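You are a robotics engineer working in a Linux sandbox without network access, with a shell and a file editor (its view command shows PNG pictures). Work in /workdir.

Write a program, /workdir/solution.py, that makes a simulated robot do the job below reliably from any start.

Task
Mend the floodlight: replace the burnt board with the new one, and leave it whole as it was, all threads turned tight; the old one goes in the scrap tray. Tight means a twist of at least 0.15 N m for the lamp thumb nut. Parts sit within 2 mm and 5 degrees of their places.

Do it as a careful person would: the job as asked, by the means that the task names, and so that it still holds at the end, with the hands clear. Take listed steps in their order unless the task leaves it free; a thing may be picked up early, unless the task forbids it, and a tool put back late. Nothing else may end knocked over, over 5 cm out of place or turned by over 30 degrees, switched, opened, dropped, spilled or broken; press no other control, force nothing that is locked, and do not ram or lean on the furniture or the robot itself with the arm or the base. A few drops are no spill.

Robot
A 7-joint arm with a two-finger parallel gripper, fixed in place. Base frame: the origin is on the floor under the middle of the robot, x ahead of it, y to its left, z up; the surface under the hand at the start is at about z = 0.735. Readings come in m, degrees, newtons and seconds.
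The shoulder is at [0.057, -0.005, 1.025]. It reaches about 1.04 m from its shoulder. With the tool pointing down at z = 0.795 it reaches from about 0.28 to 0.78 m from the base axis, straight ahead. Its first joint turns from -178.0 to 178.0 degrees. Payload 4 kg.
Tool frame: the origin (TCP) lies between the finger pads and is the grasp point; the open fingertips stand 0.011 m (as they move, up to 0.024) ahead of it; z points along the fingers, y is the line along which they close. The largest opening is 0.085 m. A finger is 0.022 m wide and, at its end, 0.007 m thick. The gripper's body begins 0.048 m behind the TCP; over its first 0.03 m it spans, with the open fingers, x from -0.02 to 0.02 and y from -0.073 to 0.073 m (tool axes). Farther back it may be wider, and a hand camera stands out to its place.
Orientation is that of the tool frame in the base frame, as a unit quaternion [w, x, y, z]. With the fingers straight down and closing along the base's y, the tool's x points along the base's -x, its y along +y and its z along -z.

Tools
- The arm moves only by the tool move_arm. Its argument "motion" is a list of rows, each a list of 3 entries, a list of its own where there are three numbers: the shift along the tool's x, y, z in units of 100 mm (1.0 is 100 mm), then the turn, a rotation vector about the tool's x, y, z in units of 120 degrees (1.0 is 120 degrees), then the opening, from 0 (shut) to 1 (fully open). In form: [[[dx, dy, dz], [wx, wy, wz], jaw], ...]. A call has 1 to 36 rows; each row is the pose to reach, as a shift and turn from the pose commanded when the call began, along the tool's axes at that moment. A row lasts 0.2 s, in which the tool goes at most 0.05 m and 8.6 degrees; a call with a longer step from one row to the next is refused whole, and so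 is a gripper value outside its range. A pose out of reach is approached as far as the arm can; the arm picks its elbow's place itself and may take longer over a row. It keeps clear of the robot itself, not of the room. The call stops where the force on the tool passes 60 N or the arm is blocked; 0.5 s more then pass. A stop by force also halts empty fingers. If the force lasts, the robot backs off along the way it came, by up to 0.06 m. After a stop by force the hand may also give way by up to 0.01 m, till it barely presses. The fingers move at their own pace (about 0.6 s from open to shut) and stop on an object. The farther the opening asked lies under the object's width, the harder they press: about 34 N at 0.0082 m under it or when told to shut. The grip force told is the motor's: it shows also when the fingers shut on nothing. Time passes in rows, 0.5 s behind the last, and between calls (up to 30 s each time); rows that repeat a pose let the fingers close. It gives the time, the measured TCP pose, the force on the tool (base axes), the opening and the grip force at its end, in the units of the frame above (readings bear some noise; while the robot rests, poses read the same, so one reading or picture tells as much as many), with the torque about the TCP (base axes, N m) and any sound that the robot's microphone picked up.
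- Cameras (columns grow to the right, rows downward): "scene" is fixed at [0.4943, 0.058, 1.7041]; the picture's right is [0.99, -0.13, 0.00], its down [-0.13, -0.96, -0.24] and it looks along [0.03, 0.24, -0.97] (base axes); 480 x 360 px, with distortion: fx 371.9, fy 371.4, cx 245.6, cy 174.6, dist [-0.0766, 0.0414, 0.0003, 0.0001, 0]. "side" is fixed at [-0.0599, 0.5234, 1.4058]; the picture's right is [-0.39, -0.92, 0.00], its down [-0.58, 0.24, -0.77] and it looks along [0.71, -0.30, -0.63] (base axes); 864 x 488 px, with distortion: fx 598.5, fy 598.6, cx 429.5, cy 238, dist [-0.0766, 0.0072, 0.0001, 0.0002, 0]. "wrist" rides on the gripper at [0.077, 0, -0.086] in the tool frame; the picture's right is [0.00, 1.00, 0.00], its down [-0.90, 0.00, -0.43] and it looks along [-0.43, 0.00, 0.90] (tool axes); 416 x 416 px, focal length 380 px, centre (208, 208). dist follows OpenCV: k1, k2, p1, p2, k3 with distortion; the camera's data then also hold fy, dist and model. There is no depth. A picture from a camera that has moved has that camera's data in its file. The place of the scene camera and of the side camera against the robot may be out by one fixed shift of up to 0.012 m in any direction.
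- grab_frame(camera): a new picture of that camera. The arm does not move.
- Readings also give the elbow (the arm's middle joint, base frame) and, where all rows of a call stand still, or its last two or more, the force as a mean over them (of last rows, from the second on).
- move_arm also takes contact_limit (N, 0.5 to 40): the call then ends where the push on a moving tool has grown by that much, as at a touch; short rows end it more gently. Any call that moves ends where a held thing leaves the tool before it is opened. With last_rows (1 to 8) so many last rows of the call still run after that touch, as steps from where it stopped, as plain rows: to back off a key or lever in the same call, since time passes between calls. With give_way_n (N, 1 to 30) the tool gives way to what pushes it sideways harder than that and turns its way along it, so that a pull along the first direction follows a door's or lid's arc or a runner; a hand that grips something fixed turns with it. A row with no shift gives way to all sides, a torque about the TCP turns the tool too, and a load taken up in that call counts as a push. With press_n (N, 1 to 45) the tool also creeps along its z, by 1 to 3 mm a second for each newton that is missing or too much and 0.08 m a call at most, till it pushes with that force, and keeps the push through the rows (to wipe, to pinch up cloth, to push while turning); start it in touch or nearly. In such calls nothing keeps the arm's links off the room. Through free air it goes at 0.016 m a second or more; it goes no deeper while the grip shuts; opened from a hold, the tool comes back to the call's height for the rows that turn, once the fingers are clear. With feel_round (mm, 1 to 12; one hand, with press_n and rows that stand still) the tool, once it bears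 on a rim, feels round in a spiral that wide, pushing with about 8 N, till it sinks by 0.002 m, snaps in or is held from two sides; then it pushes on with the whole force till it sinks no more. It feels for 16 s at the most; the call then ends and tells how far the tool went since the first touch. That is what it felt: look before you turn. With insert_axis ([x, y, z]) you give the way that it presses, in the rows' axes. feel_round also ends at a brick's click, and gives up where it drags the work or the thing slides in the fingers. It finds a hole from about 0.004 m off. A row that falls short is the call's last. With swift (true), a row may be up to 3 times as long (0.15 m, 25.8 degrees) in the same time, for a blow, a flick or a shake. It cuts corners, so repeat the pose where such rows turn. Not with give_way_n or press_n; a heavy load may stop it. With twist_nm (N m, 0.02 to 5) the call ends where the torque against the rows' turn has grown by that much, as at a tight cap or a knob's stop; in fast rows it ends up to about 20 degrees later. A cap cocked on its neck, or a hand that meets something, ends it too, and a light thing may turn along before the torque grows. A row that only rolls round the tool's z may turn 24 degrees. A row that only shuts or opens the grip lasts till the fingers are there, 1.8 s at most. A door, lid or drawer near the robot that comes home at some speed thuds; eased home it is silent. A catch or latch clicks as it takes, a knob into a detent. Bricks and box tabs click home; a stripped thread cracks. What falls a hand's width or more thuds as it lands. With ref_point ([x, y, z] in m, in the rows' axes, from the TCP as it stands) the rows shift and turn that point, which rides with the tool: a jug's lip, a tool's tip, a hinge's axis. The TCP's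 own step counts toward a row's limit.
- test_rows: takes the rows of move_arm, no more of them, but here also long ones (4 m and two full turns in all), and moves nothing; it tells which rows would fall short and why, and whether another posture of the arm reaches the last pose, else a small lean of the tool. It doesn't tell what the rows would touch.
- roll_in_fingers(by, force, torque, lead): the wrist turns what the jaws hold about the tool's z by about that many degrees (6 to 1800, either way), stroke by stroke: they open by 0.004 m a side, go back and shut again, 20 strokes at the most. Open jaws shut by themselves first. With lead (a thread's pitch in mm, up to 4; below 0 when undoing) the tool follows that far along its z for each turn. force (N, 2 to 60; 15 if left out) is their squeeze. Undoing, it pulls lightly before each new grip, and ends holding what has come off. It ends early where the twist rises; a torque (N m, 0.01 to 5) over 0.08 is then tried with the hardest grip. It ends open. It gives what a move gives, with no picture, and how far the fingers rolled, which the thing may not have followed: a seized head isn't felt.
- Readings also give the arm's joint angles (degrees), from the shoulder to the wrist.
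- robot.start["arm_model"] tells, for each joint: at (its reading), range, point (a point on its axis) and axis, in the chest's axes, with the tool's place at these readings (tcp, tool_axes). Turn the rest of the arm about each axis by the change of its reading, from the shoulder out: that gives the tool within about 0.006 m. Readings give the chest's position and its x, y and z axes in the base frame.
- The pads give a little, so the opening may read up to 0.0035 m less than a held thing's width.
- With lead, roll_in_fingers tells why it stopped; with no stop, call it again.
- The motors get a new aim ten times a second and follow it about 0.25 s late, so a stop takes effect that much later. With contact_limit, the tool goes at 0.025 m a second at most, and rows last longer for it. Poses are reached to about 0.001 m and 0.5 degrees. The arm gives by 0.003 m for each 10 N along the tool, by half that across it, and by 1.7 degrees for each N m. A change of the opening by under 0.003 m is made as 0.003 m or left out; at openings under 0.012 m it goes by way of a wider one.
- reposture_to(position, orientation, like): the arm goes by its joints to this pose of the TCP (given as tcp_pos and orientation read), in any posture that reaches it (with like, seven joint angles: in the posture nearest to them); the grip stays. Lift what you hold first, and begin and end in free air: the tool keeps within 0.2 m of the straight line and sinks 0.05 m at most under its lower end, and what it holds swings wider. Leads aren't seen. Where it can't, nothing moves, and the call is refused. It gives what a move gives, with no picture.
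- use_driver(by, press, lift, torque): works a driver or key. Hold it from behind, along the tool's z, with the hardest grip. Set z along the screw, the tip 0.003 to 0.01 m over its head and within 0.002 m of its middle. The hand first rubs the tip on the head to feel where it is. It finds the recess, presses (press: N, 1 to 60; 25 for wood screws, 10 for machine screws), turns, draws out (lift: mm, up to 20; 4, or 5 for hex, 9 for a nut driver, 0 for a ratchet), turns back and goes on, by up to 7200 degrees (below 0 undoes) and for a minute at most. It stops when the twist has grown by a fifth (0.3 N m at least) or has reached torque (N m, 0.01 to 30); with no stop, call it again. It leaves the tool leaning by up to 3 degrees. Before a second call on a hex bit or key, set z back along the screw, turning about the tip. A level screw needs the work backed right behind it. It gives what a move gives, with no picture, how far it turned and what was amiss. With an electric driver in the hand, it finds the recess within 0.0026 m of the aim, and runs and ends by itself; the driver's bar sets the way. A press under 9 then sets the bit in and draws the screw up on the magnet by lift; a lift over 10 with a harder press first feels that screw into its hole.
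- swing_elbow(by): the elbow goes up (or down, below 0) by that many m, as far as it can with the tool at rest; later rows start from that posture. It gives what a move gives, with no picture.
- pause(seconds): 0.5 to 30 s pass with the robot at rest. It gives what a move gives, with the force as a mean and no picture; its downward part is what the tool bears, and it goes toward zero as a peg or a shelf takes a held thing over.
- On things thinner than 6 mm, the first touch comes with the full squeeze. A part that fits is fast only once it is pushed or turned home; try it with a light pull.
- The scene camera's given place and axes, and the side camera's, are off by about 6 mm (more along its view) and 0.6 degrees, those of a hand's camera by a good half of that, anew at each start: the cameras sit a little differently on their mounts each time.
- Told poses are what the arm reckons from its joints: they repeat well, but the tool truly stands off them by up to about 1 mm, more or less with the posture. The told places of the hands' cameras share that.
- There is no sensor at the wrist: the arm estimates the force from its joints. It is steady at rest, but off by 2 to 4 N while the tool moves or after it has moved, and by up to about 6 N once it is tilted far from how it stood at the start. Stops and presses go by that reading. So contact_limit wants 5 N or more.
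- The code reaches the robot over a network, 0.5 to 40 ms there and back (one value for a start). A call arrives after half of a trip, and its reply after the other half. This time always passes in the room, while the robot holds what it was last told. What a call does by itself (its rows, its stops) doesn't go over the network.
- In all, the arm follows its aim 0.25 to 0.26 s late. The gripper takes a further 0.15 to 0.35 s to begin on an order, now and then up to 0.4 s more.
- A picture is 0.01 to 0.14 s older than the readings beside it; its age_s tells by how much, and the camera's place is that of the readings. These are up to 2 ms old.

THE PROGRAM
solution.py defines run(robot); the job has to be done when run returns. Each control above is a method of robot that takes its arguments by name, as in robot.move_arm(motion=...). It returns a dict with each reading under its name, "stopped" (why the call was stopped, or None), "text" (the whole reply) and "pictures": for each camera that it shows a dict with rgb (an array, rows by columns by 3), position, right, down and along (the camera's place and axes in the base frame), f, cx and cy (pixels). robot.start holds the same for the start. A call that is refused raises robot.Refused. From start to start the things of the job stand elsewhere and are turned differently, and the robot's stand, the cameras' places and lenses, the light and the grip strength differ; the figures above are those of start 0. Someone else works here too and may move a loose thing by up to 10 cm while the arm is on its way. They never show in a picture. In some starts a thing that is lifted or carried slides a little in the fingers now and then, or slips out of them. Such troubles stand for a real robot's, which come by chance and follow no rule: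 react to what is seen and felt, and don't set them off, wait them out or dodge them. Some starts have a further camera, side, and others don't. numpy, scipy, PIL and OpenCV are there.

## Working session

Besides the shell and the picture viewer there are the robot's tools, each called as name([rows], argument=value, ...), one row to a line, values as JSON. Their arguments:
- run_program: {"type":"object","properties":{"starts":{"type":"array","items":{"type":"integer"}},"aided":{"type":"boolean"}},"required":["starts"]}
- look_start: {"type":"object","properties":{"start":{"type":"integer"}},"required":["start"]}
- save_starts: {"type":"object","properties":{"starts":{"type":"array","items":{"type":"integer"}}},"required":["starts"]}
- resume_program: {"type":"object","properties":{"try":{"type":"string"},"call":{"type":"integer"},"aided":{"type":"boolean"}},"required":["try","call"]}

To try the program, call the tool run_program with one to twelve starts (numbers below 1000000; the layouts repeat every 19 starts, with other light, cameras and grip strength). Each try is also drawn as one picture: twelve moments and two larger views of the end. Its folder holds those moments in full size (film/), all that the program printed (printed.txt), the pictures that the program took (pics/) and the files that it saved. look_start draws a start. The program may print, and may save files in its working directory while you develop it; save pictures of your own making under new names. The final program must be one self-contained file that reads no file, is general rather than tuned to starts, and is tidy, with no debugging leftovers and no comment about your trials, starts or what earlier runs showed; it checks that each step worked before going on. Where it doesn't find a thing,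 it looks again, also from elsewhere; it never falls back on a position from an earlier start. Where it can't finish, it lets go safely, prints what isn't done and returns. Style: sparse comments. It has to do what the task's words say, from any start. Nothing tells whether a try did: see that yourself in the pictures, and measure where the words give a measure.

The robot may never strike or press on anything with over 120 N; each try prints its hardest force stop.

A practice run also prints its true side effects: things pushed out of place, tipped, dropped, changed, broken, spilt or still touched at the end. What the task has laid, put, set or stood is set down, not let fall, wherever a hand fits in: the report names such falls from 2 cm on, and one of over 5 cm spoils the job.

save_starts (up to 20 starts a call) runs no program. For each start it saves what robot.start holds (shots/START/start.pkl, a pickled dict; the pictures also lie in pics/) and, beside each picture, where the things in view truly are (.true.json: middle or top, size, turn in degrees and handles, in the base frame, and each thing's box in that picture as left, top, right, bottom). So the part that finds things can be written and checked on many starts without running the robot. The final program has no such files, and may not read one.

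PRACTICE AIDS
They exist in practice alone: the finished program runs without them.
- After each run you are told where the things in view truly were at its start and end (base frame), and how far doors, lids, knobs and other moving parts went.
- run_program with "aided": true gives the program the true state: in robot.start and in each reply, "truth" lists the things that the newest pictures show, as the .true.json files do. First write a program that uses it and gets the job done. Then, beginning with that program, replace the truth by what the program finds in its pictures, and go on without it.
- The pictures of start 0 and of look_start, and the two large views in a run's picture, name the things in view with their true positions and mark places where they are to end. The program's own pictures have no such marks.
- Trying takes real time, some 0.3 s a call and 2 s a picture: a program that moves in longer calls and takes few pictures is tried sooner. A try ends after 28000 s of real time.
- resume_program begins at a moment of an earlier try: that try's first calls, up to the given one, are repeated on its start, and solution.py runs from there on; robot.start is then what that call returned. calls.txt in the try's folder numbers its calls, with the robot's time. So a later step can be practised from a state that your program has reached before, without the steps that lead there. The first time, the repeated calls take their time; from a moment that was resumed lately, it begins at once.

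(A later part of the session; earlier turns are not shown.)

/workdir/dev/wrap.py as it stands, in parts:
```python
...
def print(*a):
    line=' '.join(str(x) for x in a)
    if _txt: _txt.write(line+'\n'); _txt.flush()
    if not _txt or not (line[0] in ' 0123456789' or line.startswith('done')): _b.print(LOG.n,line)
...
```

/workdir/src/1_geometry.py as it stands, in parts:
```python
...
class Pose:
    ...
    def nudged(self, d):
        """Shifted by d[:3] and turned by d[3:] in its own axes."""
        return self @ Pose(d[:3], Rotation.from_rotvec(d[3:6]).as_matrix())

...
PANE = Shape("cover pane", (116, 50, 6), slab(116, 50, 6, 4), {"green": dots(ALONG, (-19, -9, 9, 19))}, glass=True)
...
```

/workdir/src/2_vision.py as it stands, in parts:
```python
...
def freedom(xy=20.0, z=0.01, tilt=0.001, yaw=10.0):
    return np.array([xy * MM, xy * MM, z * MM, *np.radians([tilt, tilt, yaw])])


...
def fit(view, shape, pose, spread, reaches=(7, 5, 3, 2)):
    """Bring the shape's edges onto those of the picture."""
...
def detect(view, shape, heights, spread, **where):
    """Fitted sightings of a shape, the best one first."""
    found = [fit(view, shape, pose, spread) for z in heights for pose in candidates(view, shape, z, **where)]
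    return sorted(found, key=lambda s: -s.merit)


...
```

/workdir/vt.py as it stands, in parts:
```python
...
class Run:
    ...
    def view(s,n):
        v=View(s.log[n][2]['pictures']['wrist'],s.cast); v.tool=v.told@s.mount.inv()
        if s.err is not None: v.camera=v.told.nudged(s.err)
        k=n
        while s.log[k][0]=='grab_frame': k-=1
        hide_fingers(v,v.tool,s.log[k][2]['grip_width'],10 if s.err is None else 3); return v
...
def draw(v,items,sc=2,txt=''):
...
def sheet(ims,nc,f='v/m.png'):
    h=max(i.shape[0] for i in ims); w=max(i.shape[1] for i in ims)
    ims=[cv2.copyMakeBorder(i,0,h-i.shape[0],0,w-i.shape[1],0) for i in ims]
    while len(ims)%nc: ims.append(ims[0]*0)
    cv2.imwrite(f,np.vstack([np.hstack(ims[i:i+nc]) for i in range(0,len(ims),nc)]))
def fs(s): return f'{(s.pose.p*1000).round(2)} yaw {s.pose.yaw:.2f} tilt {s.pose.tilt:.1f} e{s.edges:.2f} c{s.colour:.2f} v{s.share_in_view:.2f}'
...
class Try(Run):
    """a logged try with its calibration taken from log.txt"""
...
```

```bash
cd /workdir && sed -n '421,$p' src/4_job.py
```

```text
        seen = fit(view, shape, start, spread, reaches)
        for xs, angles in (((0,), (0,)), ((-8, -4, 0, 4, 8), (-21, -14, -7, 0, 7, 14, 21))):
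            if not seen.good(0.7):
                tries = [start.nudged([x * MM, 0, z * MM, 0, np.radians(a), 0])
                         for x in xs for z in (0, -3, -6, -9, -12) for a in angles]
                seen = max([seen] + [fit(view, shape, t, spread, reaches) for t in tries], key=lambda s: s.merit)
        change = start.inv() @ seen.pose
        if shape.round and abs(change.p[2]) < 1.5 * MM and change.tilt < 4:
            seen = fit(view, shape, start, freedom(xy=5, z=0.3, yaw=0.001), reaches)
        if seen.good(0.45, 0.4):
            part.hold = view.tool.inv() @ seen.pose
        view.hide((view.tool @ part.hold).of(shape.corners(1 * MM)))
        return view

    def regrip_if_askew(self, part):
        off, lean = (2.5 * MM, 4) if part.shape.round else (14 * MM, 12)
        if abs(part.hold.p[0]) > off or part.hold.tilt > lean:
            self.park(part)
            raise Slipped(f"the {part.shape.name} sat askew in the fingers")

    # ---- setting down

    def release(self, part, pose):
        arm = self.arm
        arm.load, part.pose = None, pose
        arm.grip(part.shape.width + 8 * MM)
        self.rise()

    def over(self, part, spot):
        """Carry the held part above a spot and see how it sits."""
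        self.travel((spot @ part.hold.inv()).at_height(self.table + TRAVEL))
        return self.check_hold(part)

    def set_down(self, part, spot):
        """Lower the held part onto a spot and let go; False if something is in the way."""
        arm = self.arm
        goal = self.clear_of_floor(spot @ part.hold.inv(), part.shape, self.ground(spot)[1])
        if (not self.travel(arm.leaned(goal.moved(UP * 35 * MM)))
                or arm.feel_to(goal.p[2] - 5 * MM, 6, 10 * MM) > 11 * MM):
            self.rise()
            return False
        self.release(part, spot)
        return True

    def park(self, part):
        for _ in range(4):
            self.over(part, part.spot)
            if self.set_down(part, part.spot):
                return
            part.spot = self.table_spot(part)
        raise Trouble(f"the {part.shape.name} can't be set down")

    def carry(self, part, deliver, arrived):
        """Take a part and deliver it, again and again till it is seen to have arrived."""
        for _ in range(6):
            try:
                (self.unscrew if part.shape.round and part.on_studs else self.pick_up)(part)
                deliver(part)
            except Slipped as slip:
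                print(f"Looking again: {slip}.")
                self.arm.load = None
                self.arm.grip(part.shape.width + 8 * MM)
                self.rise()
            if not self.sight(part, self.eye.look(), 0.3):
                part.pose = level(self.arm.tool.at_height(self.table + part.shape.height).p, part.pose.yaw)
            elif arrived(part):
                return
            self.locate(part)
            if arrived(part):
                return
        raise Trouble(f"the {part.shape.name} doesn't get to its place")

    # ---- the old board

    def in_tray(self, part):
        def masked(view):
            view.hide(part.pose.of(part.shape.corners()), 1)
            return view

        self.find_tray(map(masked, self.looks_around(self.tray)))
        inside = TRAY.covers(self.tray, part.pose.of(part.shape.corners())).all()
        return inside and part.pose.p[2] < self.table + TRAY_FLOOR + part.shape.height + 4 * MM

    def scrap(self, part):
        for _ in range(4):
            part.spot = self.tray.at_height(self.table + TRAY_FLOOR + part.shape.height)
            seen = fit(self.over(part, part.spot), TRAY, self.tray, freedom(xy=3, yaw=2))
            if (seen.edges > 0.5 or seen.share_in_view < 0.08) and self.set_down(part, part.spot):
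                return
            self.find_tray(self.looks_around(self.tray))
        raise Trouble("the burnt board can't be laid in the scrap tray")

    # ---- plates onto the studs

    def seat_as_seen(self, part, view):
        """The part's seat, corrected by where this view shows the lamp's foot."""
        seen = fit(view, LAMP_FOOT, self.lamp, freedom(xy=0.7, yaw=0.01), (4, 3, 2))
        if seen.edges > 0.7 and gap_xy(seen.pose, self.lamp) < 2 * MM:
            return part.seat.moved((seen.pose.p - self.lamp.p) * [1, 1, 0])
        return part.seat

    def stack(self, part):
        arm = self.arm
        on_tips = self.table + STUD_TOP + part.shape.height - part.seat.p[2]
        for nudge in NUDGES:
            view = self.over(part, part.seat)
            self.regrip_if_askew(part)
            home = self.seat_as_seen(part, view).nudged([*nudge, 0, 0, 0, 0]) @ part.hold.inv()
            arm.go(home.moved(UP * (on_tips + 5 * MM)))
            if not arm.feel_to(home.p[2] + on_tips - 7 * MM, 6, 10 * MM):
                self.check_hold(part)
                if (arm.tool @ part.hold).tilt < 3.5:
                    home = self.clear_of_floor(part.seat @ part.hold.inv(), part.shape, part.ledge)
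                    if arm.feel_to(home.p[2] - 3 * MM, 7, 7 * MM) < 7 * MM:
                        return self.release(part, part.seat)
            arm.feel_to(self.table + TRAVEL, 18, 0)
        raise Trouble(f"the {part.shape.name} doesn't go over the studs")

    # ---- nuts

    def nut_grasp(self, nut, rise, side):
        z = nut.seat.p[2] - NUT.height + rise + nut.tips + fingertip(NUT.width)
        return downward(nut.seat.at_height(z).p, self.arm.azimuth(nut.seat) + side)

    def nut_rise(self, nut, guess):
        """How far over its seat a nut on the stud is seen to be."""
        view = self.eye.look()
        seen = max((fit(view, NUT, nut.seat.moved(UP * (guess + dz * MM)), freedom(xy=0.15, z=5))
                    for dz in (0, -3, 3)), key=lambda s: s.merit)
        if not fit(view, NUT, seen.pose, freedom(xy=1, z=2, tilt=1), (4, 3, 2)).good(0.55, 0.4):
            raise Slipped("the thumb nut isn't on its stud")
        nut.pose = seen.pose
        return seen.pose.p[2] - nut.seat.p[2]

    def stroke(self, degrees, jaw, bias, pull=0.0):
        """Grip, turn under a light push or pull, and then tug; returns how far the hand rose."""
        arm = self.arm
        before, start = arm.tool.p[2], arm.aim.moved(UP * bias)
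        rows = [(arm.aim, jaw), (start, jaw)] + arm.rolling(start, degrees, jaw)
        if pull:
            rows += [(rows[-1][0].at_height(before + pull), jaw)] * 2
        if not arm.run(rows) or not arm.holds(NUT):
            raise Slipped("the thumb nut wasn't turned")
        return arm.tool.p[2] - before

    def swing_back(self, nut, rise, degrees, side):
        """Let go of the nut and turn the open hand back."""
        arm = self.arm
        relaxed = arm.aim.at_height(arm.tool.p[2])
        start = self.nut_grasp(nut, rise, side) @ level((0, 0, 0), -degrees)
        arm.run([(relaxed, arm.jaw), (relaxed, NUT_OPENING), (start, NUT_OPENING)]
                + arm.rolling(start, degrees, NUT_OPENING))

    def over_stud(self, nut, side, jaw=None):
        """Above the stud, with the elbow placed for long strokes."""
        arm = self.arm
        self.travel(self.nut_grasp(nut, 0, 0).at_height(self.table + TRAVEL), jaw)
        arm.raise_elbow()
        arm.run(arm.rolling(arm.aim, -side, arm.jaw))

    def unscrew(self, nut):
        arm, side = self.arm, -STROKE / 2
        nut.tight = False
        self.over_stud(nut, side, NUT_OPENING)
        rise = max(0.0, self.nut_rise(nut, nut.pose.p[2] - nut.seat.p[2]))
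        if arm.feel_to(self.nut_grasp(nut, rise, side).p[2], 8, 4 * MM) > 2 * MM:
            raise Slipped("the fingers didn't get round the thumb nut")
        for _ in range(16):
            depth = arm.tool.p[2] - nut.seat.p[2] - rise
            gain = self.stroke(-STROKE, 0, 2.5 * MM, 6 * MM)
            if gain > 3.8 * MM:
                arm.load, nut.hold = nut, Pose([0, 0, depth], FINGERS_DOWN)
                return self.rise()
            rise += np.clip(gain, 0, PITCH * STROKE / 360)
            self.swing_back(nut, rise, STROKE, side)
        raise Trouble("the thumb nut doesn't come off")

    def start_thread(self, nut):
        """Set the held nut on the stud and turn it till it can't be pulled off."""
        arm, side = self.arm, STROKE / 2
        landing = nut.seat.p[2] + 6 * MM
        self.over_stud(nut, side)
        for nudge in NUDGES:
            view = self.check_hold(nut)
            self.regrip_if_askew(nut)
            target = level(self.seat_as_seen(nut, view).at_height(landing).p, arm.azimuth(nut.seat) + side)
            home = target.nudged([*nudge, 0, 0, 0, 0]) @ Pose(nut.hold.p, FINGERS_DOWN).inv()
            arm.go(home.moved(UP * 7 * MM))
            arm.feel_to(home.p[2] - 4 * MM, 6, 9 * MM)
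            landed = arm.tool.p[2] - home.p[2]
            gain = self.stroke(STROKE, 0, -1.8 * MM, 4 * MM)
            if gain < 1 * MM:
                arm.load = None
                return 6 * MM + landed + gain
            self.rise()
            arm.run(arm.rolling(arm.aim, -STROKE, 0))
        raise Trouble("the thumb nut doesn't catch its thread")

    def screw_on(self, nut):
        arm, side = self.arm, STROKE / 2
        rise = self.start_thread(nut)
        for count in range(14):
            self.swing_back(nut, rise, -STROKE, side)
            before, rise = rise, self.nut_rise(nut, rise)
            self.stroke(STROKE, NUT_LIGHT_GRIP, -0.5 * MM)
            if rise < 0.5 * MM or count and rise < 2.5 * MM and before - rise < -0.5 * MM:
                break
            rise -= PITCH * STROKE / 360
        self.swing_back(nut, max(0.0, rise), -STROKE / 2, 0)
        for torque in [TIGHT] * 2 + [0.75 * TIGHT] * 4:
            if arm.tighten(400, torque):
                break
        else:
            raise Trouble("the thumb nut doesn't get tight")
        self.nut_rise(nut, 0.0)
        arm.go(self.nut_grasp(nut, 0, 0).at_height(self.table + TRAVEL), NUT_OPENING)
        nut.tight = True

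    # ---- all in order

    def steps(self):
        def moves(words, parts, deliver, arrived):
            return [(words.format(part.shape.name), partial(self.carry, part, deliver, arrived)) for part in parts]

        yield "find the things", self.survey
        yield from moves("take off the {}", self.nuts + self.covers[::-1], self.park, lambda part: part.parked)
        yield from moves("lay the {} in the scrap tray", [self.burnt], self.scrap, self.in_tray)
        yield from moves("put on the {}", [self.board] + self.covers, self.stack, lambda part: part.seated)
        yield from moves("screw the {} tight", self.nuts, self.screw_on, lambda nut: nut.seated and nut.tight)

    def withdraw(self):
        """Set down what is still held and take the hand away."""
        arm = self.arm
        if arm.load and not self.set_down(arm.load, arm.load.spot):
            arm.feel_to(self.table, 6, 0)
        arm.load = None
        arm.grip(min(WIDE_OPEN, arm.opening + 8 * MM))
        self.rise()
        arm.go(arm.pulled_in(arm.aim.at_height(self.table + OVERVIEW)))


def run(robot):
    job = Repair(robot)
    try:
        for name, step in job.steps():
            step()
            print("done:", name)
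        print("The floodlight is mended.")
    except (Trouble, robot.Refused) as trouble:
        print(f"Not done, from this step on: {name} ({trouble}).")
    try:
        job.withdraw()
    except (Trouble, robot.Refused) as trouble:
        print(f"The hand may not be clear: {trouble}.")
```

```bash
cd /workdir && cat dev/inject.py dev/wrap.py dev/plan.json; cat odd.py vt.py c.sh k.sh; ls runs | tail -30; df -h . | tail -1
```

```text
# ======== fault injection (development only)
import os as _os, re as _re, json as _json
_start=int(_re.search(r'start(\d+)',_os.getcwd())[1])
# step number -> [kind, mm]; steps: 1,2 nuts off; 3 frame 4 pane 5 reflector 6 spacer 7 burnt; 8 board 9 spacer 10 reflector 11 pane 12 frame; 13,14 nuts on
_PLAN={int(k):v for k,v in _json.load(open('/workdir/dev/plan.json')).get(str(_start),{}).items()}
_S={'step':0,'origin':None}
_arm_run=Arm.run
def _inj_run(self,rows,**o):
    f=_PLAN.get(_S['step'])
    if self.load and f and f[0] in ('up','far','left'):
        if _S['origin'] is None: _S['origin']=self.load.seat if _S['step']<8 else self.load.pose
        org=_S['origin']
        def val(p):
            q=p@self.load.hold
            if f[0]=='left': return -gap_xy(q,self.load.seat)
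            return q.p[2]-org.p[2] if f[0]=='up' else gap_xy(q,org)
        lim=f[1]*MM*(-1 if f[0]=='left' else 1)
        prev=self.aim
        for i,(p,j) in enumerate(rows):
            if val(p)>lim:
                t=np.clip((lim-val(prev))/(val(p)-val(prev)+1e-9),0,1)
                mid=Pose(prev.p+t*(p.p-prev.p),p.R); del _PLAN[_S['step']]
                print('INJECT',_S['step'],f)
                _arm_run(self,rows[:i]+[(mid,j)]*2)
                return _arm_run(self,[(mid,self.load.shape.width+5*MM)])
            prev=p
    return _arm_run(self,rows,**o)
Arm.run=_inj_run
_steps=Repair.steps
def _push(self,part,y,dx=0):
    arm=self.arm; loc=self.lamp.inv().of(part.pose.p); half=part.shape.width/2
    print('INJECT push',part.shape.name,loc.round(3))
    def at(yy): return downward(self.lamp.of([loc[0]+dx*MM,yy,-FRAME_TOP+3*MM+fingertip(0)]),self.lamp.yaw-90)
    self.travel(at(loc[1]+half+20*MM),0); arm.run(arm.path(arm.aim,at(y*MM+half+11*MM),4*MM)); arm.go(arm.aim.moved(self.lamp.R[:,1]*5*MM)); self.rise()
def _inj_steps(self):
    for i,(n,s) in enumerate(_steps(self)):
        _S['step'],_S['origin']=i,None
        f=_PLAN.get(i)
        if f and f[0]=='push': _push(self,{10:self.covers[1],13:self.nuts[0],14:self.nuts[1]}[i],*f[1:])
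        if f and f[0]=='stop': return
        yield n,s
Repair.steps=_inj_steps

# ======== development logging (not part of the final program)
import pickle as _pickle, time as _time, traceback as _tb, sys as _sys, glob as _glob
np.set_printoptions(suppress=True, linewidth=200)
import builtins as _b
_txt=None if globals().get('OFFLINE') else open('log.txt','w')
def print(*a):
    line=' '.join(str(x) for x in a)
    if _txt: _txt.write(line+'\n'); _txt.flush()
    if not _txt or not (line[0] in ' 0123456789' or line.startswith('done')): _b.print(LOG.n,line)
def _ps(p): return f'{(p.p*1000).round(1)} y{p.yaw:.1f} t{p.tilt:.1f}'
def _fs(s): return f'{_ps(s.pose)} e{s.edges:.2f} c{s.colour:.2f} v{s.share_in_view:.2f}'
def _where():
    names=[f.name for f in _tb.extract_stack() if f.name not in ('<module>','_run_code','_run_module_as_main','main','run','call','<lambda>','_where','wrapped','<genexpr>','<listcomp>','_run','carry','steps','look','_inj_run','straight_to','_check_hold')]
    return '>'.join(names[-3:])
class _Log:
    def __init__(s, robot, replay=None, upto=0):
        s.robot=robot; s.Refused=robot.Refused; s.replay=replay; s.upto=upto; s.n=0; s.views=[]
        s.start=replay[0][2] if replay else robot.start
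        s.log=[('start',{},s.start,'')]
    def __getattr__(s,name):
        def call(**kw):
            s.n+=1; w=_where()
            if s.replay and s.n<=s.upto:
                if s.replay[s.n][0]!=name: raise RuntimeError(f'replay diverges at {s.n}: {name} vs {s.replay[s.n][0]} {w}')
                r=s.replay[s.n][2]
            else:
                try: r=getattr(s.robot,name)(**kw)
                except s.Refused as e:
                    print(s.n,'REFUSED',name,e,kw); s.n-=1; raise
            s.log.append((name,kw,r,w))
            if name=='grab_frame': print(s.n,'PIC',w)
            else:
                ex={k:v for k,v in r.items() if k not in ('stopped','text','time','tcp_pos','orientation','contact_force','wrist_torque','grip_width','finger_force','joint angles','elbow',"joints allow a turn about the tool's z of",'chest position','chest axes','truth','pictures','mean force') and not k.startswith('stopped in')}
                print(s.n,w,f"t{r.get('time')}",(np.array(r['tcp_pos'])*1000).round(1),'F',r['contact_force'],f"w{r['grip_width']*1000:.1f}/{r['finger_force']:.0f}",'j',*[int(j) for j in r['joint angles']],('| '+r['stopped'].replace("the force on the tool changed by as much as was asked; the commanded pose now lies on the row's line, as far along as the tool got",'CONTACT')) if r['stopped'] else '',ex or '')
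            if name=='grab_frame' and r.get('truth') is not None:
                s.truth=r['truth']
            return r
        return call
_depth=[0]
def _trace(name,show):
    f=globals()[name]
    def wrapped(*a,**k):
        _depth[0]+=1; t=_time.process_time()
        try: out=f(*a,**k)
        finally: _depth[0]-=1
        if not _depth[0]: show(a,out,_time.process_time()-t)
        return out
    globals()[name]=wrapped
FITS=[]
_last=[None,0]
def _showfit(a,o,t):
    if globals().get('OFFLINE'): FITS.append((LOG.n,a[0],a[1],o))
    key=(LOG.n,a[1].name); _last[1]=_last[1]+1 if _last[0]==key else 0; _last[0]=key
    if _last[1]<4: print('      fit',a[1].name,_fs(o))
def _showdet(a,o,t):
    if o and globals().get('OFFLINE'): FITS.append((LOG.n,a[0],a[1],o[0]))
    print(f'      detect {a[1].name} {t:.1f}s',' | '.join(_fs(s) for s in o[:2]))
_trace('fit',_showfit); _trace('detect',_showdet)
_trace('calibrate',lambda a,o,t:print('      calibrate',(o[0][:3]*1000).round(2),np.degrees(o[0][3:]).round(2),_ps(o[1]),f'res {o[2]:.2f}'))
_ch=Repair.check_hold
def _check_hold(self,part,*a,**k):
    b=part.hold; v=_ch(self,part,*a,**k); h=part.hold
    print('      HOLD',(h.p*1000).round(2),Rotation.from_matrix(h.R@FINGERS_DOWN).as_rotvec(degrees=True).round(1),'was',(b.p*1000).round(2),Rotation.from_matrix(b.R@FINGERS_DOWN).as_rotvec(degrees=True).round(1)); return v
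Repair.check_hold=_check_hold
_run=run
def run(robot):
    global LOG
    replay=_pickle.load(open(_glob.glob(REPLAY[0])[0],'rb')) if REPLAY else None
    LOG=_Log(robot,replay,REPLAY[1] if REPLAY else 0)
    try: _run(LOG)
    except Exception: print(_tb.format_exc())
    finally:
        if not globals().get('OFFLINE'): _pickle.dump(LOG.log,open('log.pkl','wb'))
{"50":{"1":["up",18],"2":["up",26],"4":["far",20],"6":["far",60],"10":["push",70],"13":["up",25]},
 "51":{"1":["up",22],"4":["far",50],"6":["far",100],"10":["push",80,20],"13":["push",52]},
 "52":{"2":["up",32],"3":["up",30],"4":["far",80],"6":["far",10],"11":["left",5]},
 "53":{"4":["far",6],"6":["far",35],"7":["far",40],"10":["push",66],"14":["up",30]},
 "54":{"3":["far",5],"4":["far",120],"6":["far",140],"9":["left",40],"14":["push",50]},
 "55":{"4":["far",35],"5":["far",15],"6":["far",80],"12":["left",20]}}
"""odd.py RUNGLOB : unusual events in the logs"""
import sys,glob,re,numpy as np
for d in sorted(glob.glob(f'runs/{sys.argv[1]}*')):
    try: L=open(d+'/log.txt').read().split('\n')
    except OSError: continue
    print('==',d.split('/')[1]); n=0; step=0; lasth=None; where=''; seen=set()
    for l in L:
        m=re.match(r'(\d+) (PIC )?(\S*)',l)
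        if m: n=int(m[1]); where=m[3]
        if l.startswith('done'): step+=1; lasth=None; continue
        out=None
        if l and l[0] not in ' 0123456789': out=l
        elif 'REFUSED' in l or 'sound' in l or 'heard' in l: out=l[:230]
        elif step and 'detect' in l and 'tray' not in l and (n,'d') not in seen: out=l.strip().split('|')[0]; seen.add((n,'d'))
        elif 'HOLD' in l:
            h=np.array([float(x) for x in re.findall(r'-?\d+\.?\d*',l)])
            d_=h[:6]-h[6:12]
            if abs(d_[:3]).max()>1.2 or abs(d_[3:5]).max()>1.5: out=l.strip()
            lasth=h
        elif ' fit ' in l and step and (n,'f') not in seen:
            seen.add((n,'f')); e=float(re.search(r' e(\d\.\d+)',l)[1])
            if e<0.62: out=l.strip()
        elif '|' in l and m and 'CONTACT' not in l and 'torque asked' not in l: out=l[:260]
        elif 'CONTACT' in l and re.search('pick_up|unscrew|lift|travel|drag',where): out=l[:120]
        if m and re.search('(stack|start_thread)>go',where):
            if (step,'g') in seen: out='RETRY '+l[:100]
            seen.add((step,'g'))
        if out: print(f'  s{step} {n} {where.split(">")[-1]}:',out)
import pickle,glob,sys,time
exec(''.join(open(f).read() for f in sorted(glob.glob('/workdir/src/*.py'))))
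np.set_printoptions(suppress=True,linewidth=160)
def quatR(q): return Rotation.from_quat([q[1],q[2],q[3],q[0]]).as_matrix()
def load(run):
    log=pickle.load(open(glob.glob(f'runs/{run}*')[0]+'/log.pkl','rb'))
    return {r['n']:dict(r,tag=t[4:]) for t,r in log if t.startswith('pic')}
MOUNT=Pose([0.07717,0.00002,-0.08532],Rotation.from_euler('xyz',[-25.46,-0.02,89.91],degrees=True).as_matrix())
def mk(r,corr=np.zeros(6),margin=3,cast=np.array([0.972,1.012,1.016])):
    v=View(r['pictures']['wrist'],cast); v.camera=v.told.nudged(corr); v.tool=v.told@MOUNT.inv()
    hide_fingers(v,v.tool,r['state']['grip_width'],margin); return v
class Run:
    """views of a logged try of the real program"""
    def __init__(s,name):
        s.log=pickle.load(open(sorted(glob.glob(f"runs/{name}*"))[0]+'/log.pkl','rb')); st=s.log[0][2]
        s.mount=Pose(st['tcp_pos'],quatR(st['orientation'])).inv()@View(st['pictures']['wrist']).told
        s.pics=[n for n,l in enumerate(s.log) if l[0]=='grab_frame' and 'wrist' in l[2]['pictures']]
        s.cast=View(s.log[s.pics[0]][2]['pictures']['wrist']).cast; s.err=None
    def view(s,n):
        v=View(s.log[n][2]['pictures']['wrist'],s.cast); v.tool=v.told@s.mount.inv()
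        if s.err is not None: v.camera=v.told.nudged(s.err)
        k=n
        while s.log[k][0]=='grab_frame': k-=1
        hide_fingers(v,v.tool,s.log[k][2]['grip_width'],10 if s.err is None else 3); return v
    def calibrate(s,z=0.815):
        s.err=None
        s.cal=[n for n in s.pics if 'measure_lamp' in s.log[n][3]]
        g=detect(s.view(s.cal[0]),LAMP,[z],freedom(z=5))[0].pose.at_height(z)
        if abs(wrap(g.yaw-135))>90: g=g@level((0,0,0),180)
        s.err,s.lamp,s.res=calibrate([s.view(n) for n in s.cal],g); return s
def draw(v,items,sc=2,txt=''):
    im=cv2.resize(np.clip(v.image*(0.6+0.4*v.clear[...,None])+(1-v.clear[...,None])*np.array([0,0,60]),0,255).astype('u1')[:,:,::-1],None,fx=sc,fy=sc,interpolation=cv2.INTER_CUBIC)
    for sh,pose in items:
        e=measure_edges(v,sh,pose,3)
        if not len(e.points): continue
        for q,o,w in zip(v.project(pose.of(e.points)),e.offsets,e.weights):
            cv2.circle(im,tuple(np.round((q+.5)*sc-.5).astype(int).tolist()),1 if sc>1 else 0,(0,255,0) if abs(o)<1.1 and w>.5 else (0,0,255),-1)
    cv2.putText(im,txt,(3,14),0,0.5,(0,255,255),1)
    return im
def sheet(ims,nc,f='v/m.png'):
    h=max(i.shape[0] for i in ims); w=max(i.shape[1] for i in ims)
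    ims=[cv2.copyMakeBorder(i,0,h-i.shape[0],0,w-i.shape[1],0) for i in ims]
    while len(ims)%nc: ims.append(ims[0]*0)
    cv2.imwrite(f,np.vstack([np.hstack(ims[i:i+nc]) for i in range(0,len(ims),nc)]))
def fs(s): return f'{(s.pose.p*1000).round(2)} yaw {s.pose.yaw:.2f} tilt {s.pose.tilt:.1f} e{s.edges:.2f} c{s.colour:.2f} v{s.share_in_view:.2f}'
import re
class Try(Run):
    """a logged try with its calibration taken from log.txt"""
    def __init__(s,name):
        super().__init__(name); s.dir=sorted(glob.glob(f"runs/{name}*"))[0]; s.txt=open(s.dir+'/log.txt').read()
        c=[l for l in s.txt.split('\n') if 'calibrate' in l][-1]; x=[float(t) for t in re.findall(r'-?\d+\.?\d*',c)]
        s.err=np.array([*np.array(x[:3])*MM,*np.radians(x[3:6])]); s.lamp=level(np.array(x[6:9])*MM,x[9])
    def fits(s,n):
        out=[]; on=False
        for l in s.txt.split('\n'):
            m=re.match(r'(\d+) ',l)
            if m: on=int(m[1])==n
            elif on and ('fit' in l or 'detect' in l):
                m=re.match(r' *(?:fit|detect) (\D+?) (?:[\d.]+s )?\[(.*?)\] y(\S+)',l)
                if m: out.append((SH[m[1]],level(np.array(m[2].split(),float)*MM,float(m[3]))))
        return out
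SH={v.name:v for v in list(globals().values()) if isinstance(v,Shape)}
#!/bin/bash
# c.sh RUN FROM TO
sed -n "/^$2 /,/^$3 /p" runs/$1/log.txt | sed -e 's/out of reach, approached as far as the arm can//' -e 's/(1 is at the shoulder)//' -e 's/; the commanded pose is now the measured one//' -e 's/>straight_to//' -e 's/>_inj_run//' -e 's/_check_hold>//' -e 's/ j [-0-9 ]*/ /' -e 's/stopped in row//' | cut -c1-${4:-150}
#!/bin/bash
# k.sh RUN FROM TO : key lines only
./c.sh $1 $2 $3 115 | grep -v ' go t\|>go t\|detect.* e0.[0-5]\|e0.[0-5]. c.... v....$\|s $\|travel>feel_to.*/0 $\|c0.[0-3]. v' | awk '/fit|detect/{if(f++>0)next; sub(/ *(fit|detect) [a-z ]*/," "); sub(/ \|.*/,""); printf "%s\n",$0; next} /PIC/{f=0; printf "%s PIC",$1; p=1; next} {if(p)printf "\n"; p=0; print}' | grep -v '^$' | sed -e 's/ t[0-9.]* \[/ [/' -e 's/  */ /g'
010_start10
010_start11
010_start12
010_start13
010_start14
010_start15
010_start16
010_start18
010_start2
010_start6
010_start8
010_start9
011_start21
011_start27
011_start28
011_start30
011_start33
011_start37
012_start12
012_start28
012_start29
012_start33
012_start42
012_start44
013_start50
013_start51
013_start52
013_start53
013_start54
013_start55
/dev/vda        252G  4.0G   78G   5% /
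```

View /workdir/start0/pics/000_side.png

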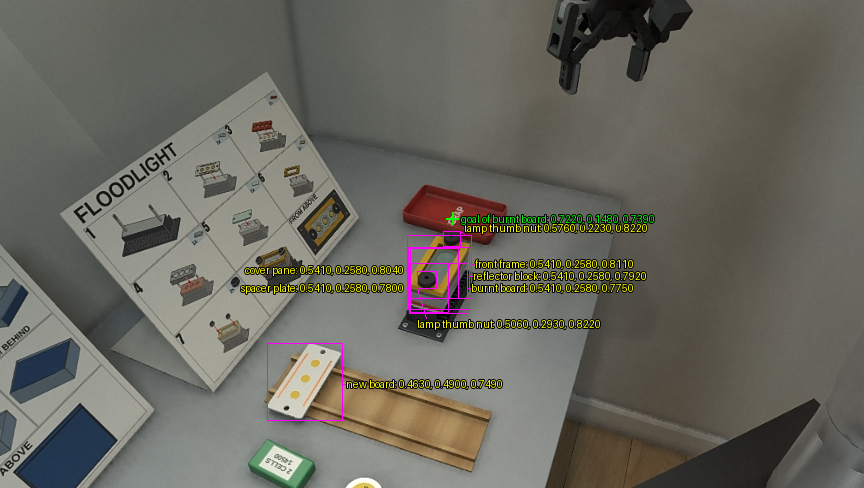

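```bash
cd /workdir && ./k.sh 013_start50 130 185 | cut -c1-130; echo; ./k.sh 013_start54 128 200 | cut -c1-130
```

```text
130 pick_up>feel_to [469.3 399.4 823.8] F [-1.6, 1.6, -0.1] w58.7/0 
131 PIC [470.3 399.8 808.6] y135.1 t0.2 e0.87 c0.93 v1.00
132 pick_up>grip [469.4 399.6 824. ] F [-1.3, 0.2, -0.2] w50.0/27 
133 lift>feel_to [469.8 399.9 871.2] F [-1.6, 0.8, 1.4] w50.0/27 
INJECT 4 ['far', 20]
Looking again: the cover pane slipped out of the fingers.
136 grip [452.5 411.2 871. ] F [-2.8, 1.2, 0.6] w58.3/0 
137 PIC 0.7s [464.9 404.2 807.9] y137.6 t3.1 e0.67 c0.91 v1.00
139 PIC141 PIC 0.6s [469. 403.4 818.3] y134.0 t6.9 e0.68 c0.82 v1.00
144 PIC147 PIC 0.5s [456.1 412.2 805. ] y138.2 t8.2 e0.66 c1.00 v0.74
150 PIC [453.4 415.3 805.3] y137.1 t9.4 e0.65 c0.91 v0.80
154 PIC157 PIC 0.5s [455.5 412.9 805.9] y137.7 t6.6 e0.63 c1.00 v1.00
160 PIC163 PIC [456.5 412.3 806. ] y137.7 t6.3 e0.64 c1.00 v1.00
166 PIC169 PIC [456.8 412. 805.1] y137.6 t6.5 e0.61 c1.00 v1.00
172 PIC175 PIC [455.8 408.6 822.7] y141.0 t13.2 e0.80 c1.00 v1.00
178 PIC [457.2 407.7 822.1] y141.0 t13.9 e0.91 c1.00 v1.00
180 pick_up>feel_to [459.3 406. 830.6] F [-1.9, -0.4, 1.4] w59.3/0 
181 PIC [456.9 407.7 822.5] y141.0 t13.9 e0.98 c1.00 v0.90
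182 pick_up>grip [459.1 406.5 830.2] F [-1.4, -0.3, -1.3] w50.0/27 
183 lift>feel_to [458.4 405.9 871.4] F [-0.6, 2.8, 1.5] w50.0/27 
185 PIC

128 lift>feel_to [611.2 329.2 870.2] F [-0.9, 0.2, -0.7] w50.0/41 
INJECT 4 ['far', 120]
Looking again: the cover pane slipped out of the fingers.
131 grip [500. 373.2 869.8] F [-0.4, -0.8, 1.3] w58.1/0 
132 PIC 1.0s [502.3 373.9 753.2] y138.4 t1.4 e0.60 c1.00 v1.00
134 PIC136 PIC [501.7 369.7 744.4] y135.0 t2.1 e0.68 c1.00 v1.00
139 PIC142 PIC [508.8 364.5 754.4] y134.6 t7.0 e0.60 c1.00 v1.00
144 PIC [508.3 362.8 748.4] y133.2 t2.0 e0.75 c1.00 v1.00
147 PIC150 PIC [507.8 365.2 755.7] y134.5 t6.4 e0.60 c1.00 v1.00
153 PIC156 PIC 1.0s [502.3 373.2 754.1] y137.8 t1.8 e0.63 c1.00 v1.00
159 PIC162 PIC [502.3 373.8 751.6] y138.1 t1.9 e0.63 c1.00 v1.00
165 PIC168 PIC170 PIC [500.7 370.7 748.9] y135.3 t8.8 e0.82 c1.00 v1.00
173 PIC176 PIC [500.7 373.8 759.1] y135.9 t13.0 e0.77 c1.00 v1.00
179 PIC [500.8 373.4 762. ] y135.9 t13.3 e0.82 c1.00 v1.00
181 pick_up>feel_to [497.7 375.4 777.7] F [-1.5, -1.0, 2.6] w59.2/0 
182 PIC [500.8 373.4 762.4] y135.9 t13.7 e0.73 c1.00 v1.00
183 pick_up>grip [497.9 375.6 777.2] F [-1.3, 0.1, 3.4] w0.0/33 
184 pick_up>grip [498. 375.6 777.3] F [-1.3, 0.1, 3.6] w59.5/0 
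189 PIC 0.7s [498. 364. 745.8] y134.2 t6.3 e0.93 c1.00 v0.92
193 PIC [499.6 363. 745.4] y134.3 t7.0 e0.98 c1.00 v1.00
195 pick_up>feel_to [485.6 376.1 759.6] F [0.5, -1.4, 2.1] w59.5/0 
196 PIC [499.7 362.8 745.7] y134.3 t6.7 e1.00 c1.00 v0.72
197 pick_up>grip [485.2 376.4 759.8] F [0.4, -1.9, 1.5] w50.0/40 
```

```bash
cd /workdir && cat > t20.py <<'E'
from vt import *
ims=[]
for run,lo,hi in (('013_start50',130,185),('013_start54',128,200),('013_start52',275,345)):
    t=Try(run); ns=[n for n in t.pics if lo<n<hi]
    print(run,ns)
    for n in ns[1:14:3][:4]:
        ims.append(draw(t.view(n),[],1,f'{run} {n}'))
sheet(ims,4)
E
python3 t20.py
```

```text
013_start50 [131, 137, 139, 141, 144, 147, 150, 154, 157, 160, 163, 166, 169, 172, 175, 178, 181]
013_start54 [132, 134, 136, 139, 142, 144, 147, 150, 153, 156, 159, 162, 165, 168, 170, 173, 176, 179, 182, 189, 193, 196]
013_start52 [281, 283, 291, 299, 302, 305, 310, 312, 320, 322, 325, 327, 329, 331, 333, 341, 343]
```

View /workdir/v/m.png

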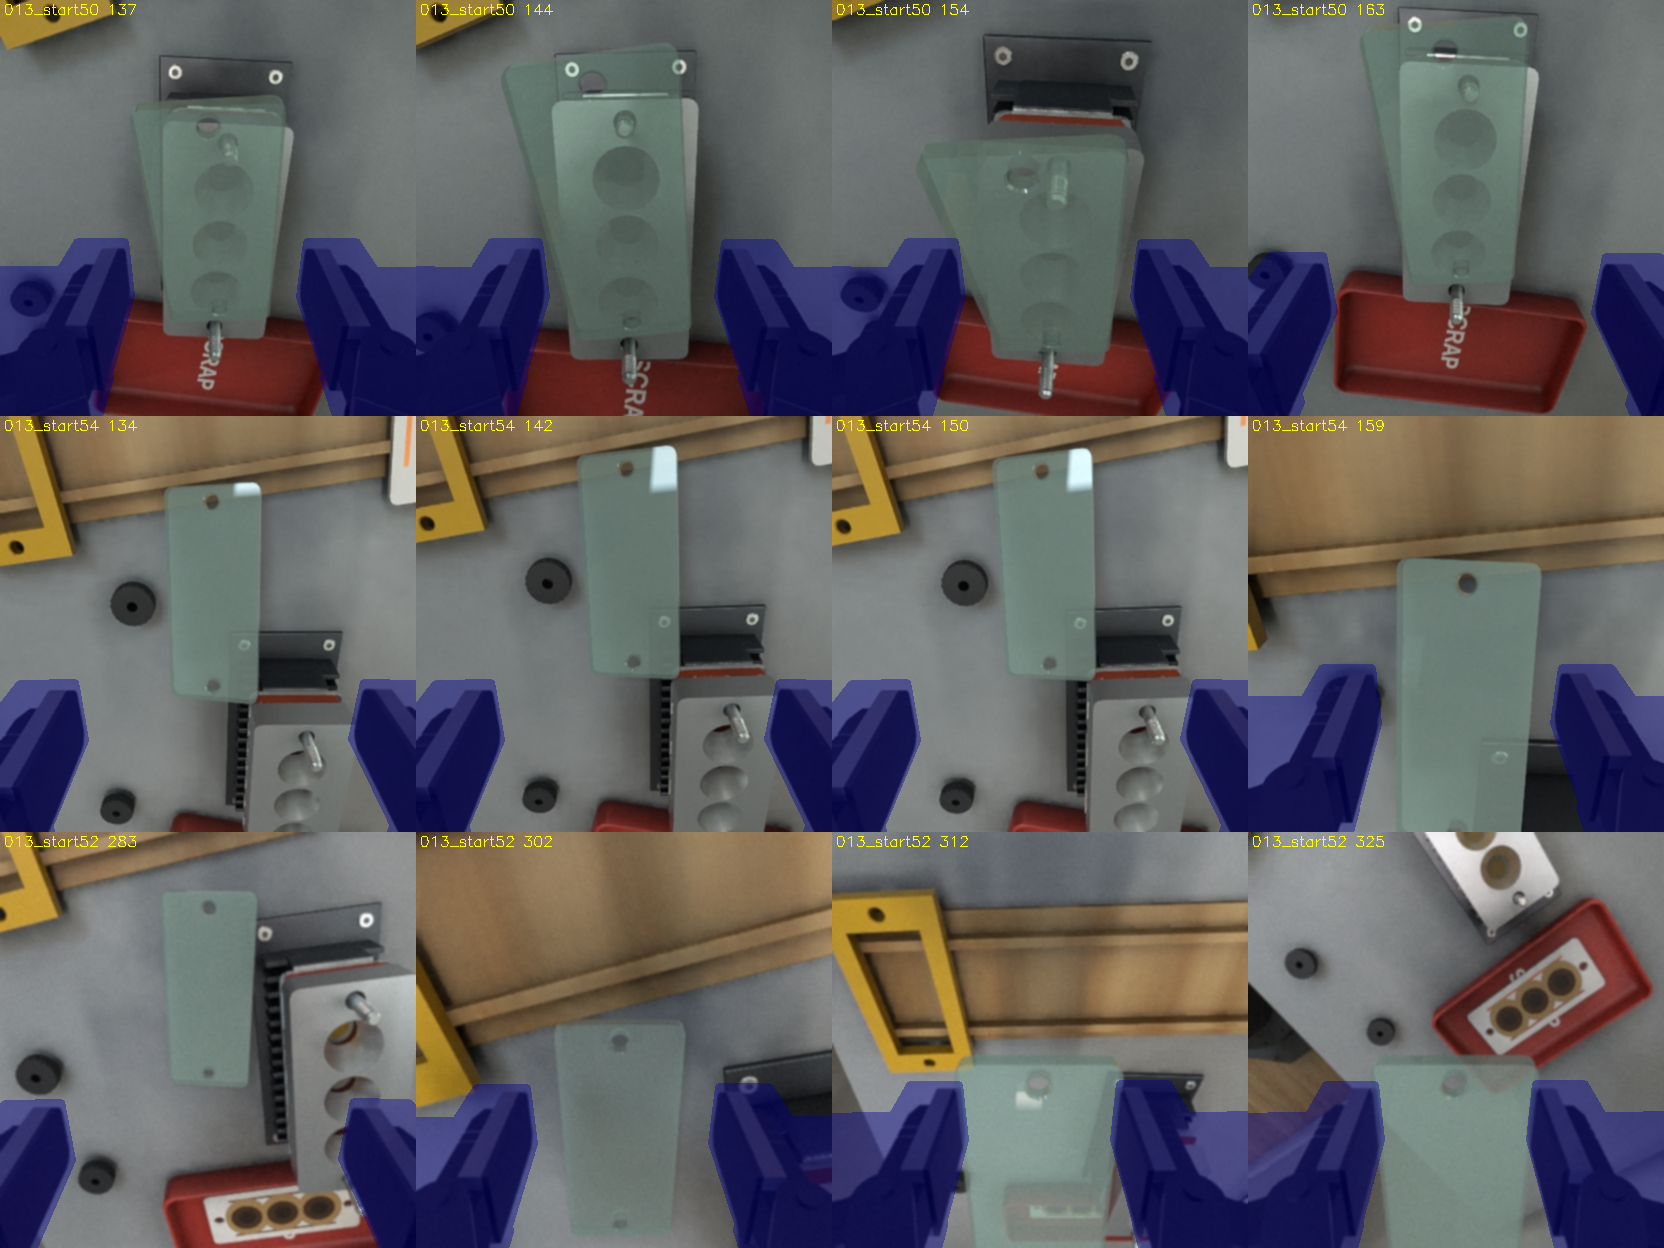

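```bash
cd /workdir && cat > t21.py <<'E'
from vt import *
LOOSE=freedom(z=10,tilt=6)
def refit(view, shape, seen):
    for _ in range(3):
        if seen.edges > 0.9: break
        tries=[seen.pose.nudged([0,0,0,*np.radians([roll,pitch,0])]) for roll,pitch in ((0,0),(0,-14),(0,14),(-14,0),(14,0))]
        better=max((fit(view,shape,t,freedom(z=15,tilt=12),(24,16,11,7,5,3,2)) for t in tries),key=lambda s:s.merit)
        if better.merit<seen.merit+0.04: break
        seen=better
    return seen
for run,ns in (('013_start50',[137, 139, 141, 144, 147, 150, 154, 157, 160, 163, 166, 169, 172, 175, 178]),('013_start54',[132, 134, 136, 139, 142, 144, 147, 150, 153, 156, 159, 162, 165, 168, 170, 173, 176, 179,189]),('013_start52',[281, 283, 291, 299, 302, 305, 310, 320, 322, 327, 329, 331, 333])):
    t=Try(run); print(run)
    for n in ns:
        v=t.view(n); t0=time.process_time()
        f=detect(v,PANE,[0.741,0.753],LOOSE,near=t.lamp.p,radius=0.2,count=3)+detect(v,PANE,[0.807,0.829],LOOSE,near=t.lamp.p,radius=0.05,count=2)
        f=sorted(f,key=lambda s:-s.merit)
        if not f: print(n,'none'); continue
        t1=time.process_time()
        r=refit(v,PANE,f[0]); print(n,fs(f[0]),'->',fs(r),f'{t1-t0:.1f} {time.process_time()-t1:.1f}')
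E
python3 t21.py
```

```text
013_start50
137 [466.04 403.11 808.56] yaw 136.64 tilt 2.0 e0.61 c0.91 v1.00 -> [459.87 405.54 820.38] yaw 141.04 tilt 15.8 e0.83 c1.00 v1.00 2.0 0.2
139 [455.12 413.43 808.4 ] yaw 137.63 tilt 7.0 e0.71 c1.00 v0.76 -> [457.11 407.84 821.84] yaw 141.08 tilt 14.1 e1.00 c1.00 v0.79 1.5 0.1
141 [468.96 403.38 818.14] yaw 134.01 tilt 6.9 e0.67 c0.82 v1.00 -> [456.78 407.2  820.54] yaw 141.18 tilt 13.5 e0.94 c1.00 v1.00 1.7 0.1
144 [496.38 386.66 746.81] yaw 138.83 tilt 3.7 e0.57 c1.00 v1.00 -> [496.38 386.66 746.81] yaw 138.83 tilt 3.7 e0.57 c1.00 v1.00 1.6 0.1
147 [456.13 412.17 804.92] yaw 138.14 tilt 8.2 e0.67 c1.00 v0.74 -> [454.51 414.25 804.65] yaw 137.34 tilt 15.7 e0.75 c1.00 v0.72 1.7 0.1
150 [521.61 368.89 741.93] yaw 138.33 tilt 2.2 e0.49 c1.00 v1.00 -> [521.61 368.89 741.93] yaw 138.33 tilt 2.2 e0.49 c1.00 v1.00 1.6 0.1
154 [462.01 407.57 811.29] yaw 135.16 tilt 1.4 e0.59 c0.95 v1.00 -> [459.   406.65 818.79] yaw 140.21 tilt 12.2 e0.67 c1.00 v0.97 1.4 0.1
157 [455.49 412.93 805.75] yaw 137.73 tilt 6.7 e0.63 c1.00 v1.00 -> [455.49 412.93 805.75] yaw 137.73 tilt 6.7 e0.63 c1.00 v1.00 1.4 0.1
160 [523.59 367.33 742.61] yaw 138.22 tilt 2.0 e0.49 c1.00 v1.00 -> [523.59 367.33 742.61] yaw 138.22 tilt 2.0 e0.49 c1.00 v1.00 1.7 0.1
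163 [445.47 417.98 830.39] yaw 143.51 tilt 5.1 e0.64 c1.00 v0.78 -> [456.83 407.79 822.22] yaw 141.03 tilt 13.9 e0.99 c1.00 v1.00 2.1 0.1
166 [524.57 366.96 737.23] yaw 138.05 tilt 3.3 e0.49 c1.00 v1.00 -> [524.57 366.96 737.23] yaw 138.05 tilt 3.3 e0.49 c1.00 v1.00 1.8 0.1
169 [457.08 411.74 805.84] yaw 137.38 tilt 5.7 e0.60 c1.00 v1.00 -> [456.72 407.67 822.06] yaw 140.96 tilt 14.0 e0.98 c1.00 v1.00 2.0 0.2
172 [509.24 388.01 744.05] yaw 137.14 tilt 3.5 e0.55 c1.00 v1.00 -> [509.24 388.01 744.05] yaw 137.14 tilt 3.5 e0.55 c1.00 v1.00 2.0 0.1
175 [458.94 410.06 809.61] yaw 138.52 tilt 4.8 e0.63 c1.00 v1.00 -> [456.65 407.94 822.21] yaw 141.02 tilt 13.9 e0.94 c1.00 v1.00 2.1 0.1
178 [458.44 411.06 808.6 ] yaw 137.82 tilt 4.3 e0.69 c1.00 v1.00 -> [457.26 407.69 822.06] yaw 140.99 tilt 13.9 e0.92 c1.00 v1.00 1.7 0.1
013_start54
132 [502.33 373.88 753.21] yaw 138.46 tilt 1.5 e0.61 c1.00 v1.00 -> [499.15 373.22 763.41] yaw 135.89 tilt 22.0 e1.00 c1.00 v1.00 1.7 0.1
134 [509.6  365.41 756.8 ] yaw 137.66 tilt 10.7 e0.60 c1.00 v1.00 -> [499.27 373.26 762.96] yaw 135.94 tilt 21.8 e1.00 c1.00 v1.00 1.4 0.1
136 [508.24 363.12 749.46] yaw 134.21 tilt 3.2 e0.85 c1.00 v1.00 -> [500.07 372.62 761.87] yaw 136.06 tilt 20.1 e1.00 c1.00 v1.00 2.1 0.1
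139 [502.12 374.45 754.  ] yaw 138.63 tilt 1.2 e0.53 c1.00 v1.00 -> [498.89 373.44 763.9 ] yaw 135.88 tilt 20.0 e0.99 c1.00 v1.00 0.7 0.1
142 [514.91 362.32 750.71] yaw 138.38 tilt 10.3 e0.60 c1.00 v1.00 -> [514.91 362.32 750.71] yaw 138.38 tilt 10.3 e0.60 c1.00 v1.00 1.8 0.1
144 [500.74 371.22 749.09] yaw 135.32 tilt 8.6 e0.80 c1.00 v1.00 -> [500.01 372.82 761.45] yaw 135.99 tilt 19.9 e0.99 c1.00 v1.00 2.9 0.1
147 [502.43 374.57 754.21] yaw 138.54 tilt 2.1 e0.56 c1.00 v1.00 -> [499.19 373.55 763.76] yaw 135.91 tilt 19.9 e1.00 c1.00 v1.00 1.2 0.1
150 [508.69 366.24 756.47] yaw 137.63 tilt 9.8 e0.60 c1.00 v1.00 -> [499.17 373.29 763.05] yaw 135.92 tilt 21.4 e0.99 c1.00 v1.00 2.0 0.1
153 [502.7  374.63 753.24] yaw 139.30 tilt 5.5 e0.49 c1.00 v1.00 -> [500.66 372.83 763.58] yaw 135.93 tilt 18.2 e0.97 c1.00 v0.93 1.0 0.1
156 [502.26 373.17 754.19] yaw 137.80 tilt 2.0 e0.63 c1.00 v1.00 -> [499.62 373.1  762.77] yaw 135.94 tilt 21.4 e1.00 c1.00 v1.00 2.1 0.1
159 [501.82 374.18 755.3 ] yaw 139.13 tilt 8.6 e0.48 c1.00 v1.00 -> [499.51 373.7  763.15] yaw 135.80 tilt 18.4 e1.00 c1.00 v0.78 0.9 0.1
162 [502.28 373.8  751.62] yaw 138.16 tilt 2.1 e0.63 c1.00 v1.00 -> [498.96 373.28 762.94] yaw 135.87 tilt 21.5 e1.00 c1.00 v1.00 2.2 0.1
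165 [502.29 374.61 754.35] yaw 139.16 tilt 5.1 e0.49 c1.00 v1.00 -> [500.02 373.72 762.7 ] yaw 135.83 tilt 17.1 e1.00 c1.00 v0.77 0.9 0.1
168 [502.58 373.82 751.15] yaw 138.14 tilt 2.4 e0.59 c1.00 v1.00 -> [499.05 373.25 763.23] yaw 135.91 tilt 22.1 e1.00 c1.00 v1.00 1.9 0.1
170 [507.26 363.56 749.51] yaw 133.90 tilt 4.2 e0.79 c1.00 v1.00 -> [499.76 372.69 762.16] yaw 135.98 tilt 20.3 e0.99 c1.00 v1.00 3.0 0.1
173 [508.54 369.5  755.8 ] yaw 139.50 tilt 1.1 e0.42 c1.00 v1.00 -> [500.26 373.2  763.49] yaw 135.95 tilt 18.3 e0.98 c1.00 v0.94 1.1 0.1
176 [502.45 373.65 753.04] yaw 138.14 tilt 1.5 e0.61 c1.00 v1.00 -> [499.4  373.33 763.19] yaw 135.85 tilt 21.6 e0.99 c1.00 v1.00 2.3 0.1
179 [501.61 376.28 753.68] yaw 139.48 tilt 1.3 e0.40 c1.00 v1.00 -> [499.43 373.12 763.85] yaw 135.90 tilt 19.4 e0.97 c1.00 v1.00 1.4 0.1
189 [497.98 364.   745.77] yaw 134.19 tilt 6.3 e0.93 c1.00 v0.92 -> [497.98 364.   745.77] yaw 134.19 tilt 6.3 e0.93 c1.00 v0.92 1.3 0.0
013_start52
281 [434.96 417.31 743.  ] yaw 127.05 tilt 5.9 e0.96 c1.00 v0.80 -> [434.96 417.31 743.  ] yaw 127.05 tilt 5.9 e0.96 c1.00 v0.80 1.7 0.0
283 [435.04 418.42 744.85] yaw 127.32 tilt 4.0 e0.95 c1.00 v1.00 -> [435.04 418.42 744.85] yaw 127.32 tilt 4.0 e0.95 c1.00 v1.00 1.4 0.0
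291 [430.73 418.59 744.78] yaw 129.61 tilt 2.0 e0.93 c1.00 v1.00 -> [430.73 418.59 744.78] yaw 129.61 tilt 2.0 e0.93 c1.00 v1.00 1.3 0.0
299 [411.55 411.06 742.95] yaw 124.12 tilt 1.4 e0.95 c1.00 v1.00 -> [411.55 411.06 742.95] yaw 124.12 tilt 1.4 e0.95 c1.00 v1.00 1.4 0.0
302 [410.22 411.82 742.95] yaw 124.26 tilt 0.3 e0.84 c1.00 v1.00 -> [412.   409.21 742.53] yaw 124.31 tilt 1.7 e0.95 c1.00 v1.00 0.7 0.1
305 [410.51 411.7  742.18] yaw 124.31 tilt 2.8 e0.76 c1.00 v0.63 -> [409.07 420.22 750.91] yaw 124.34 tilt 28.7 e0.95 c1.00 v0.63 0.4 0.0
310 [591.   311.1  740.43] yaw 47.62 tilt 2.4 e0.72 c0.80 v0.69 -> [591.   311.1  740.43] yaw 47.62 tilt 2.4 e0.72 c0.80 v0.69 1.5 0.0
320 [486.89 350.98 756.56] yaw 130.25 tilt 2.9 e0.47 c0.91 v0.98 -> [486.89 350.98 756.56] yaw 130.25 tilt 2.9 e0.47 c0.91 v0.98 2.0 0.1
322 [329.35 221.16 737.31] yaw 23.30 tilt 5.5 e0.51 c0.95 v0.90 -> [327.42 209.86 713.53] yaw 8.63 tilt 31.1 e0.68 c0.88 v0.92 1.3 0.1
327 [452.09 399.85 840.67] yaw 25.05 tilt 6.3 e0.54 c0.98 v0.73 -> [450.77 405.74 848.81] yaw 22.81 tilt 43.6 e0.66 c0.98 v0.72 2.0 0.1
329 [290.41 304.27 745.52] yaw 132.66 tilt 11.9 e0.78 c1.00 v1.00 -> [290.41 304.27 745.52] yaw 132.66 tilt 11.9 e0.78 c1.00 v1.00 1.7 0.1
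331 [383.74 238.94 739.67] yaw 114.00 tilt 7.3 e0.39 c0.98 v0.90 -> [371.36 244.17 715.79] yaw 98.65 tilt 32.8 e0.65 c0.93 v0.93 1.1 0.1
333 none
```

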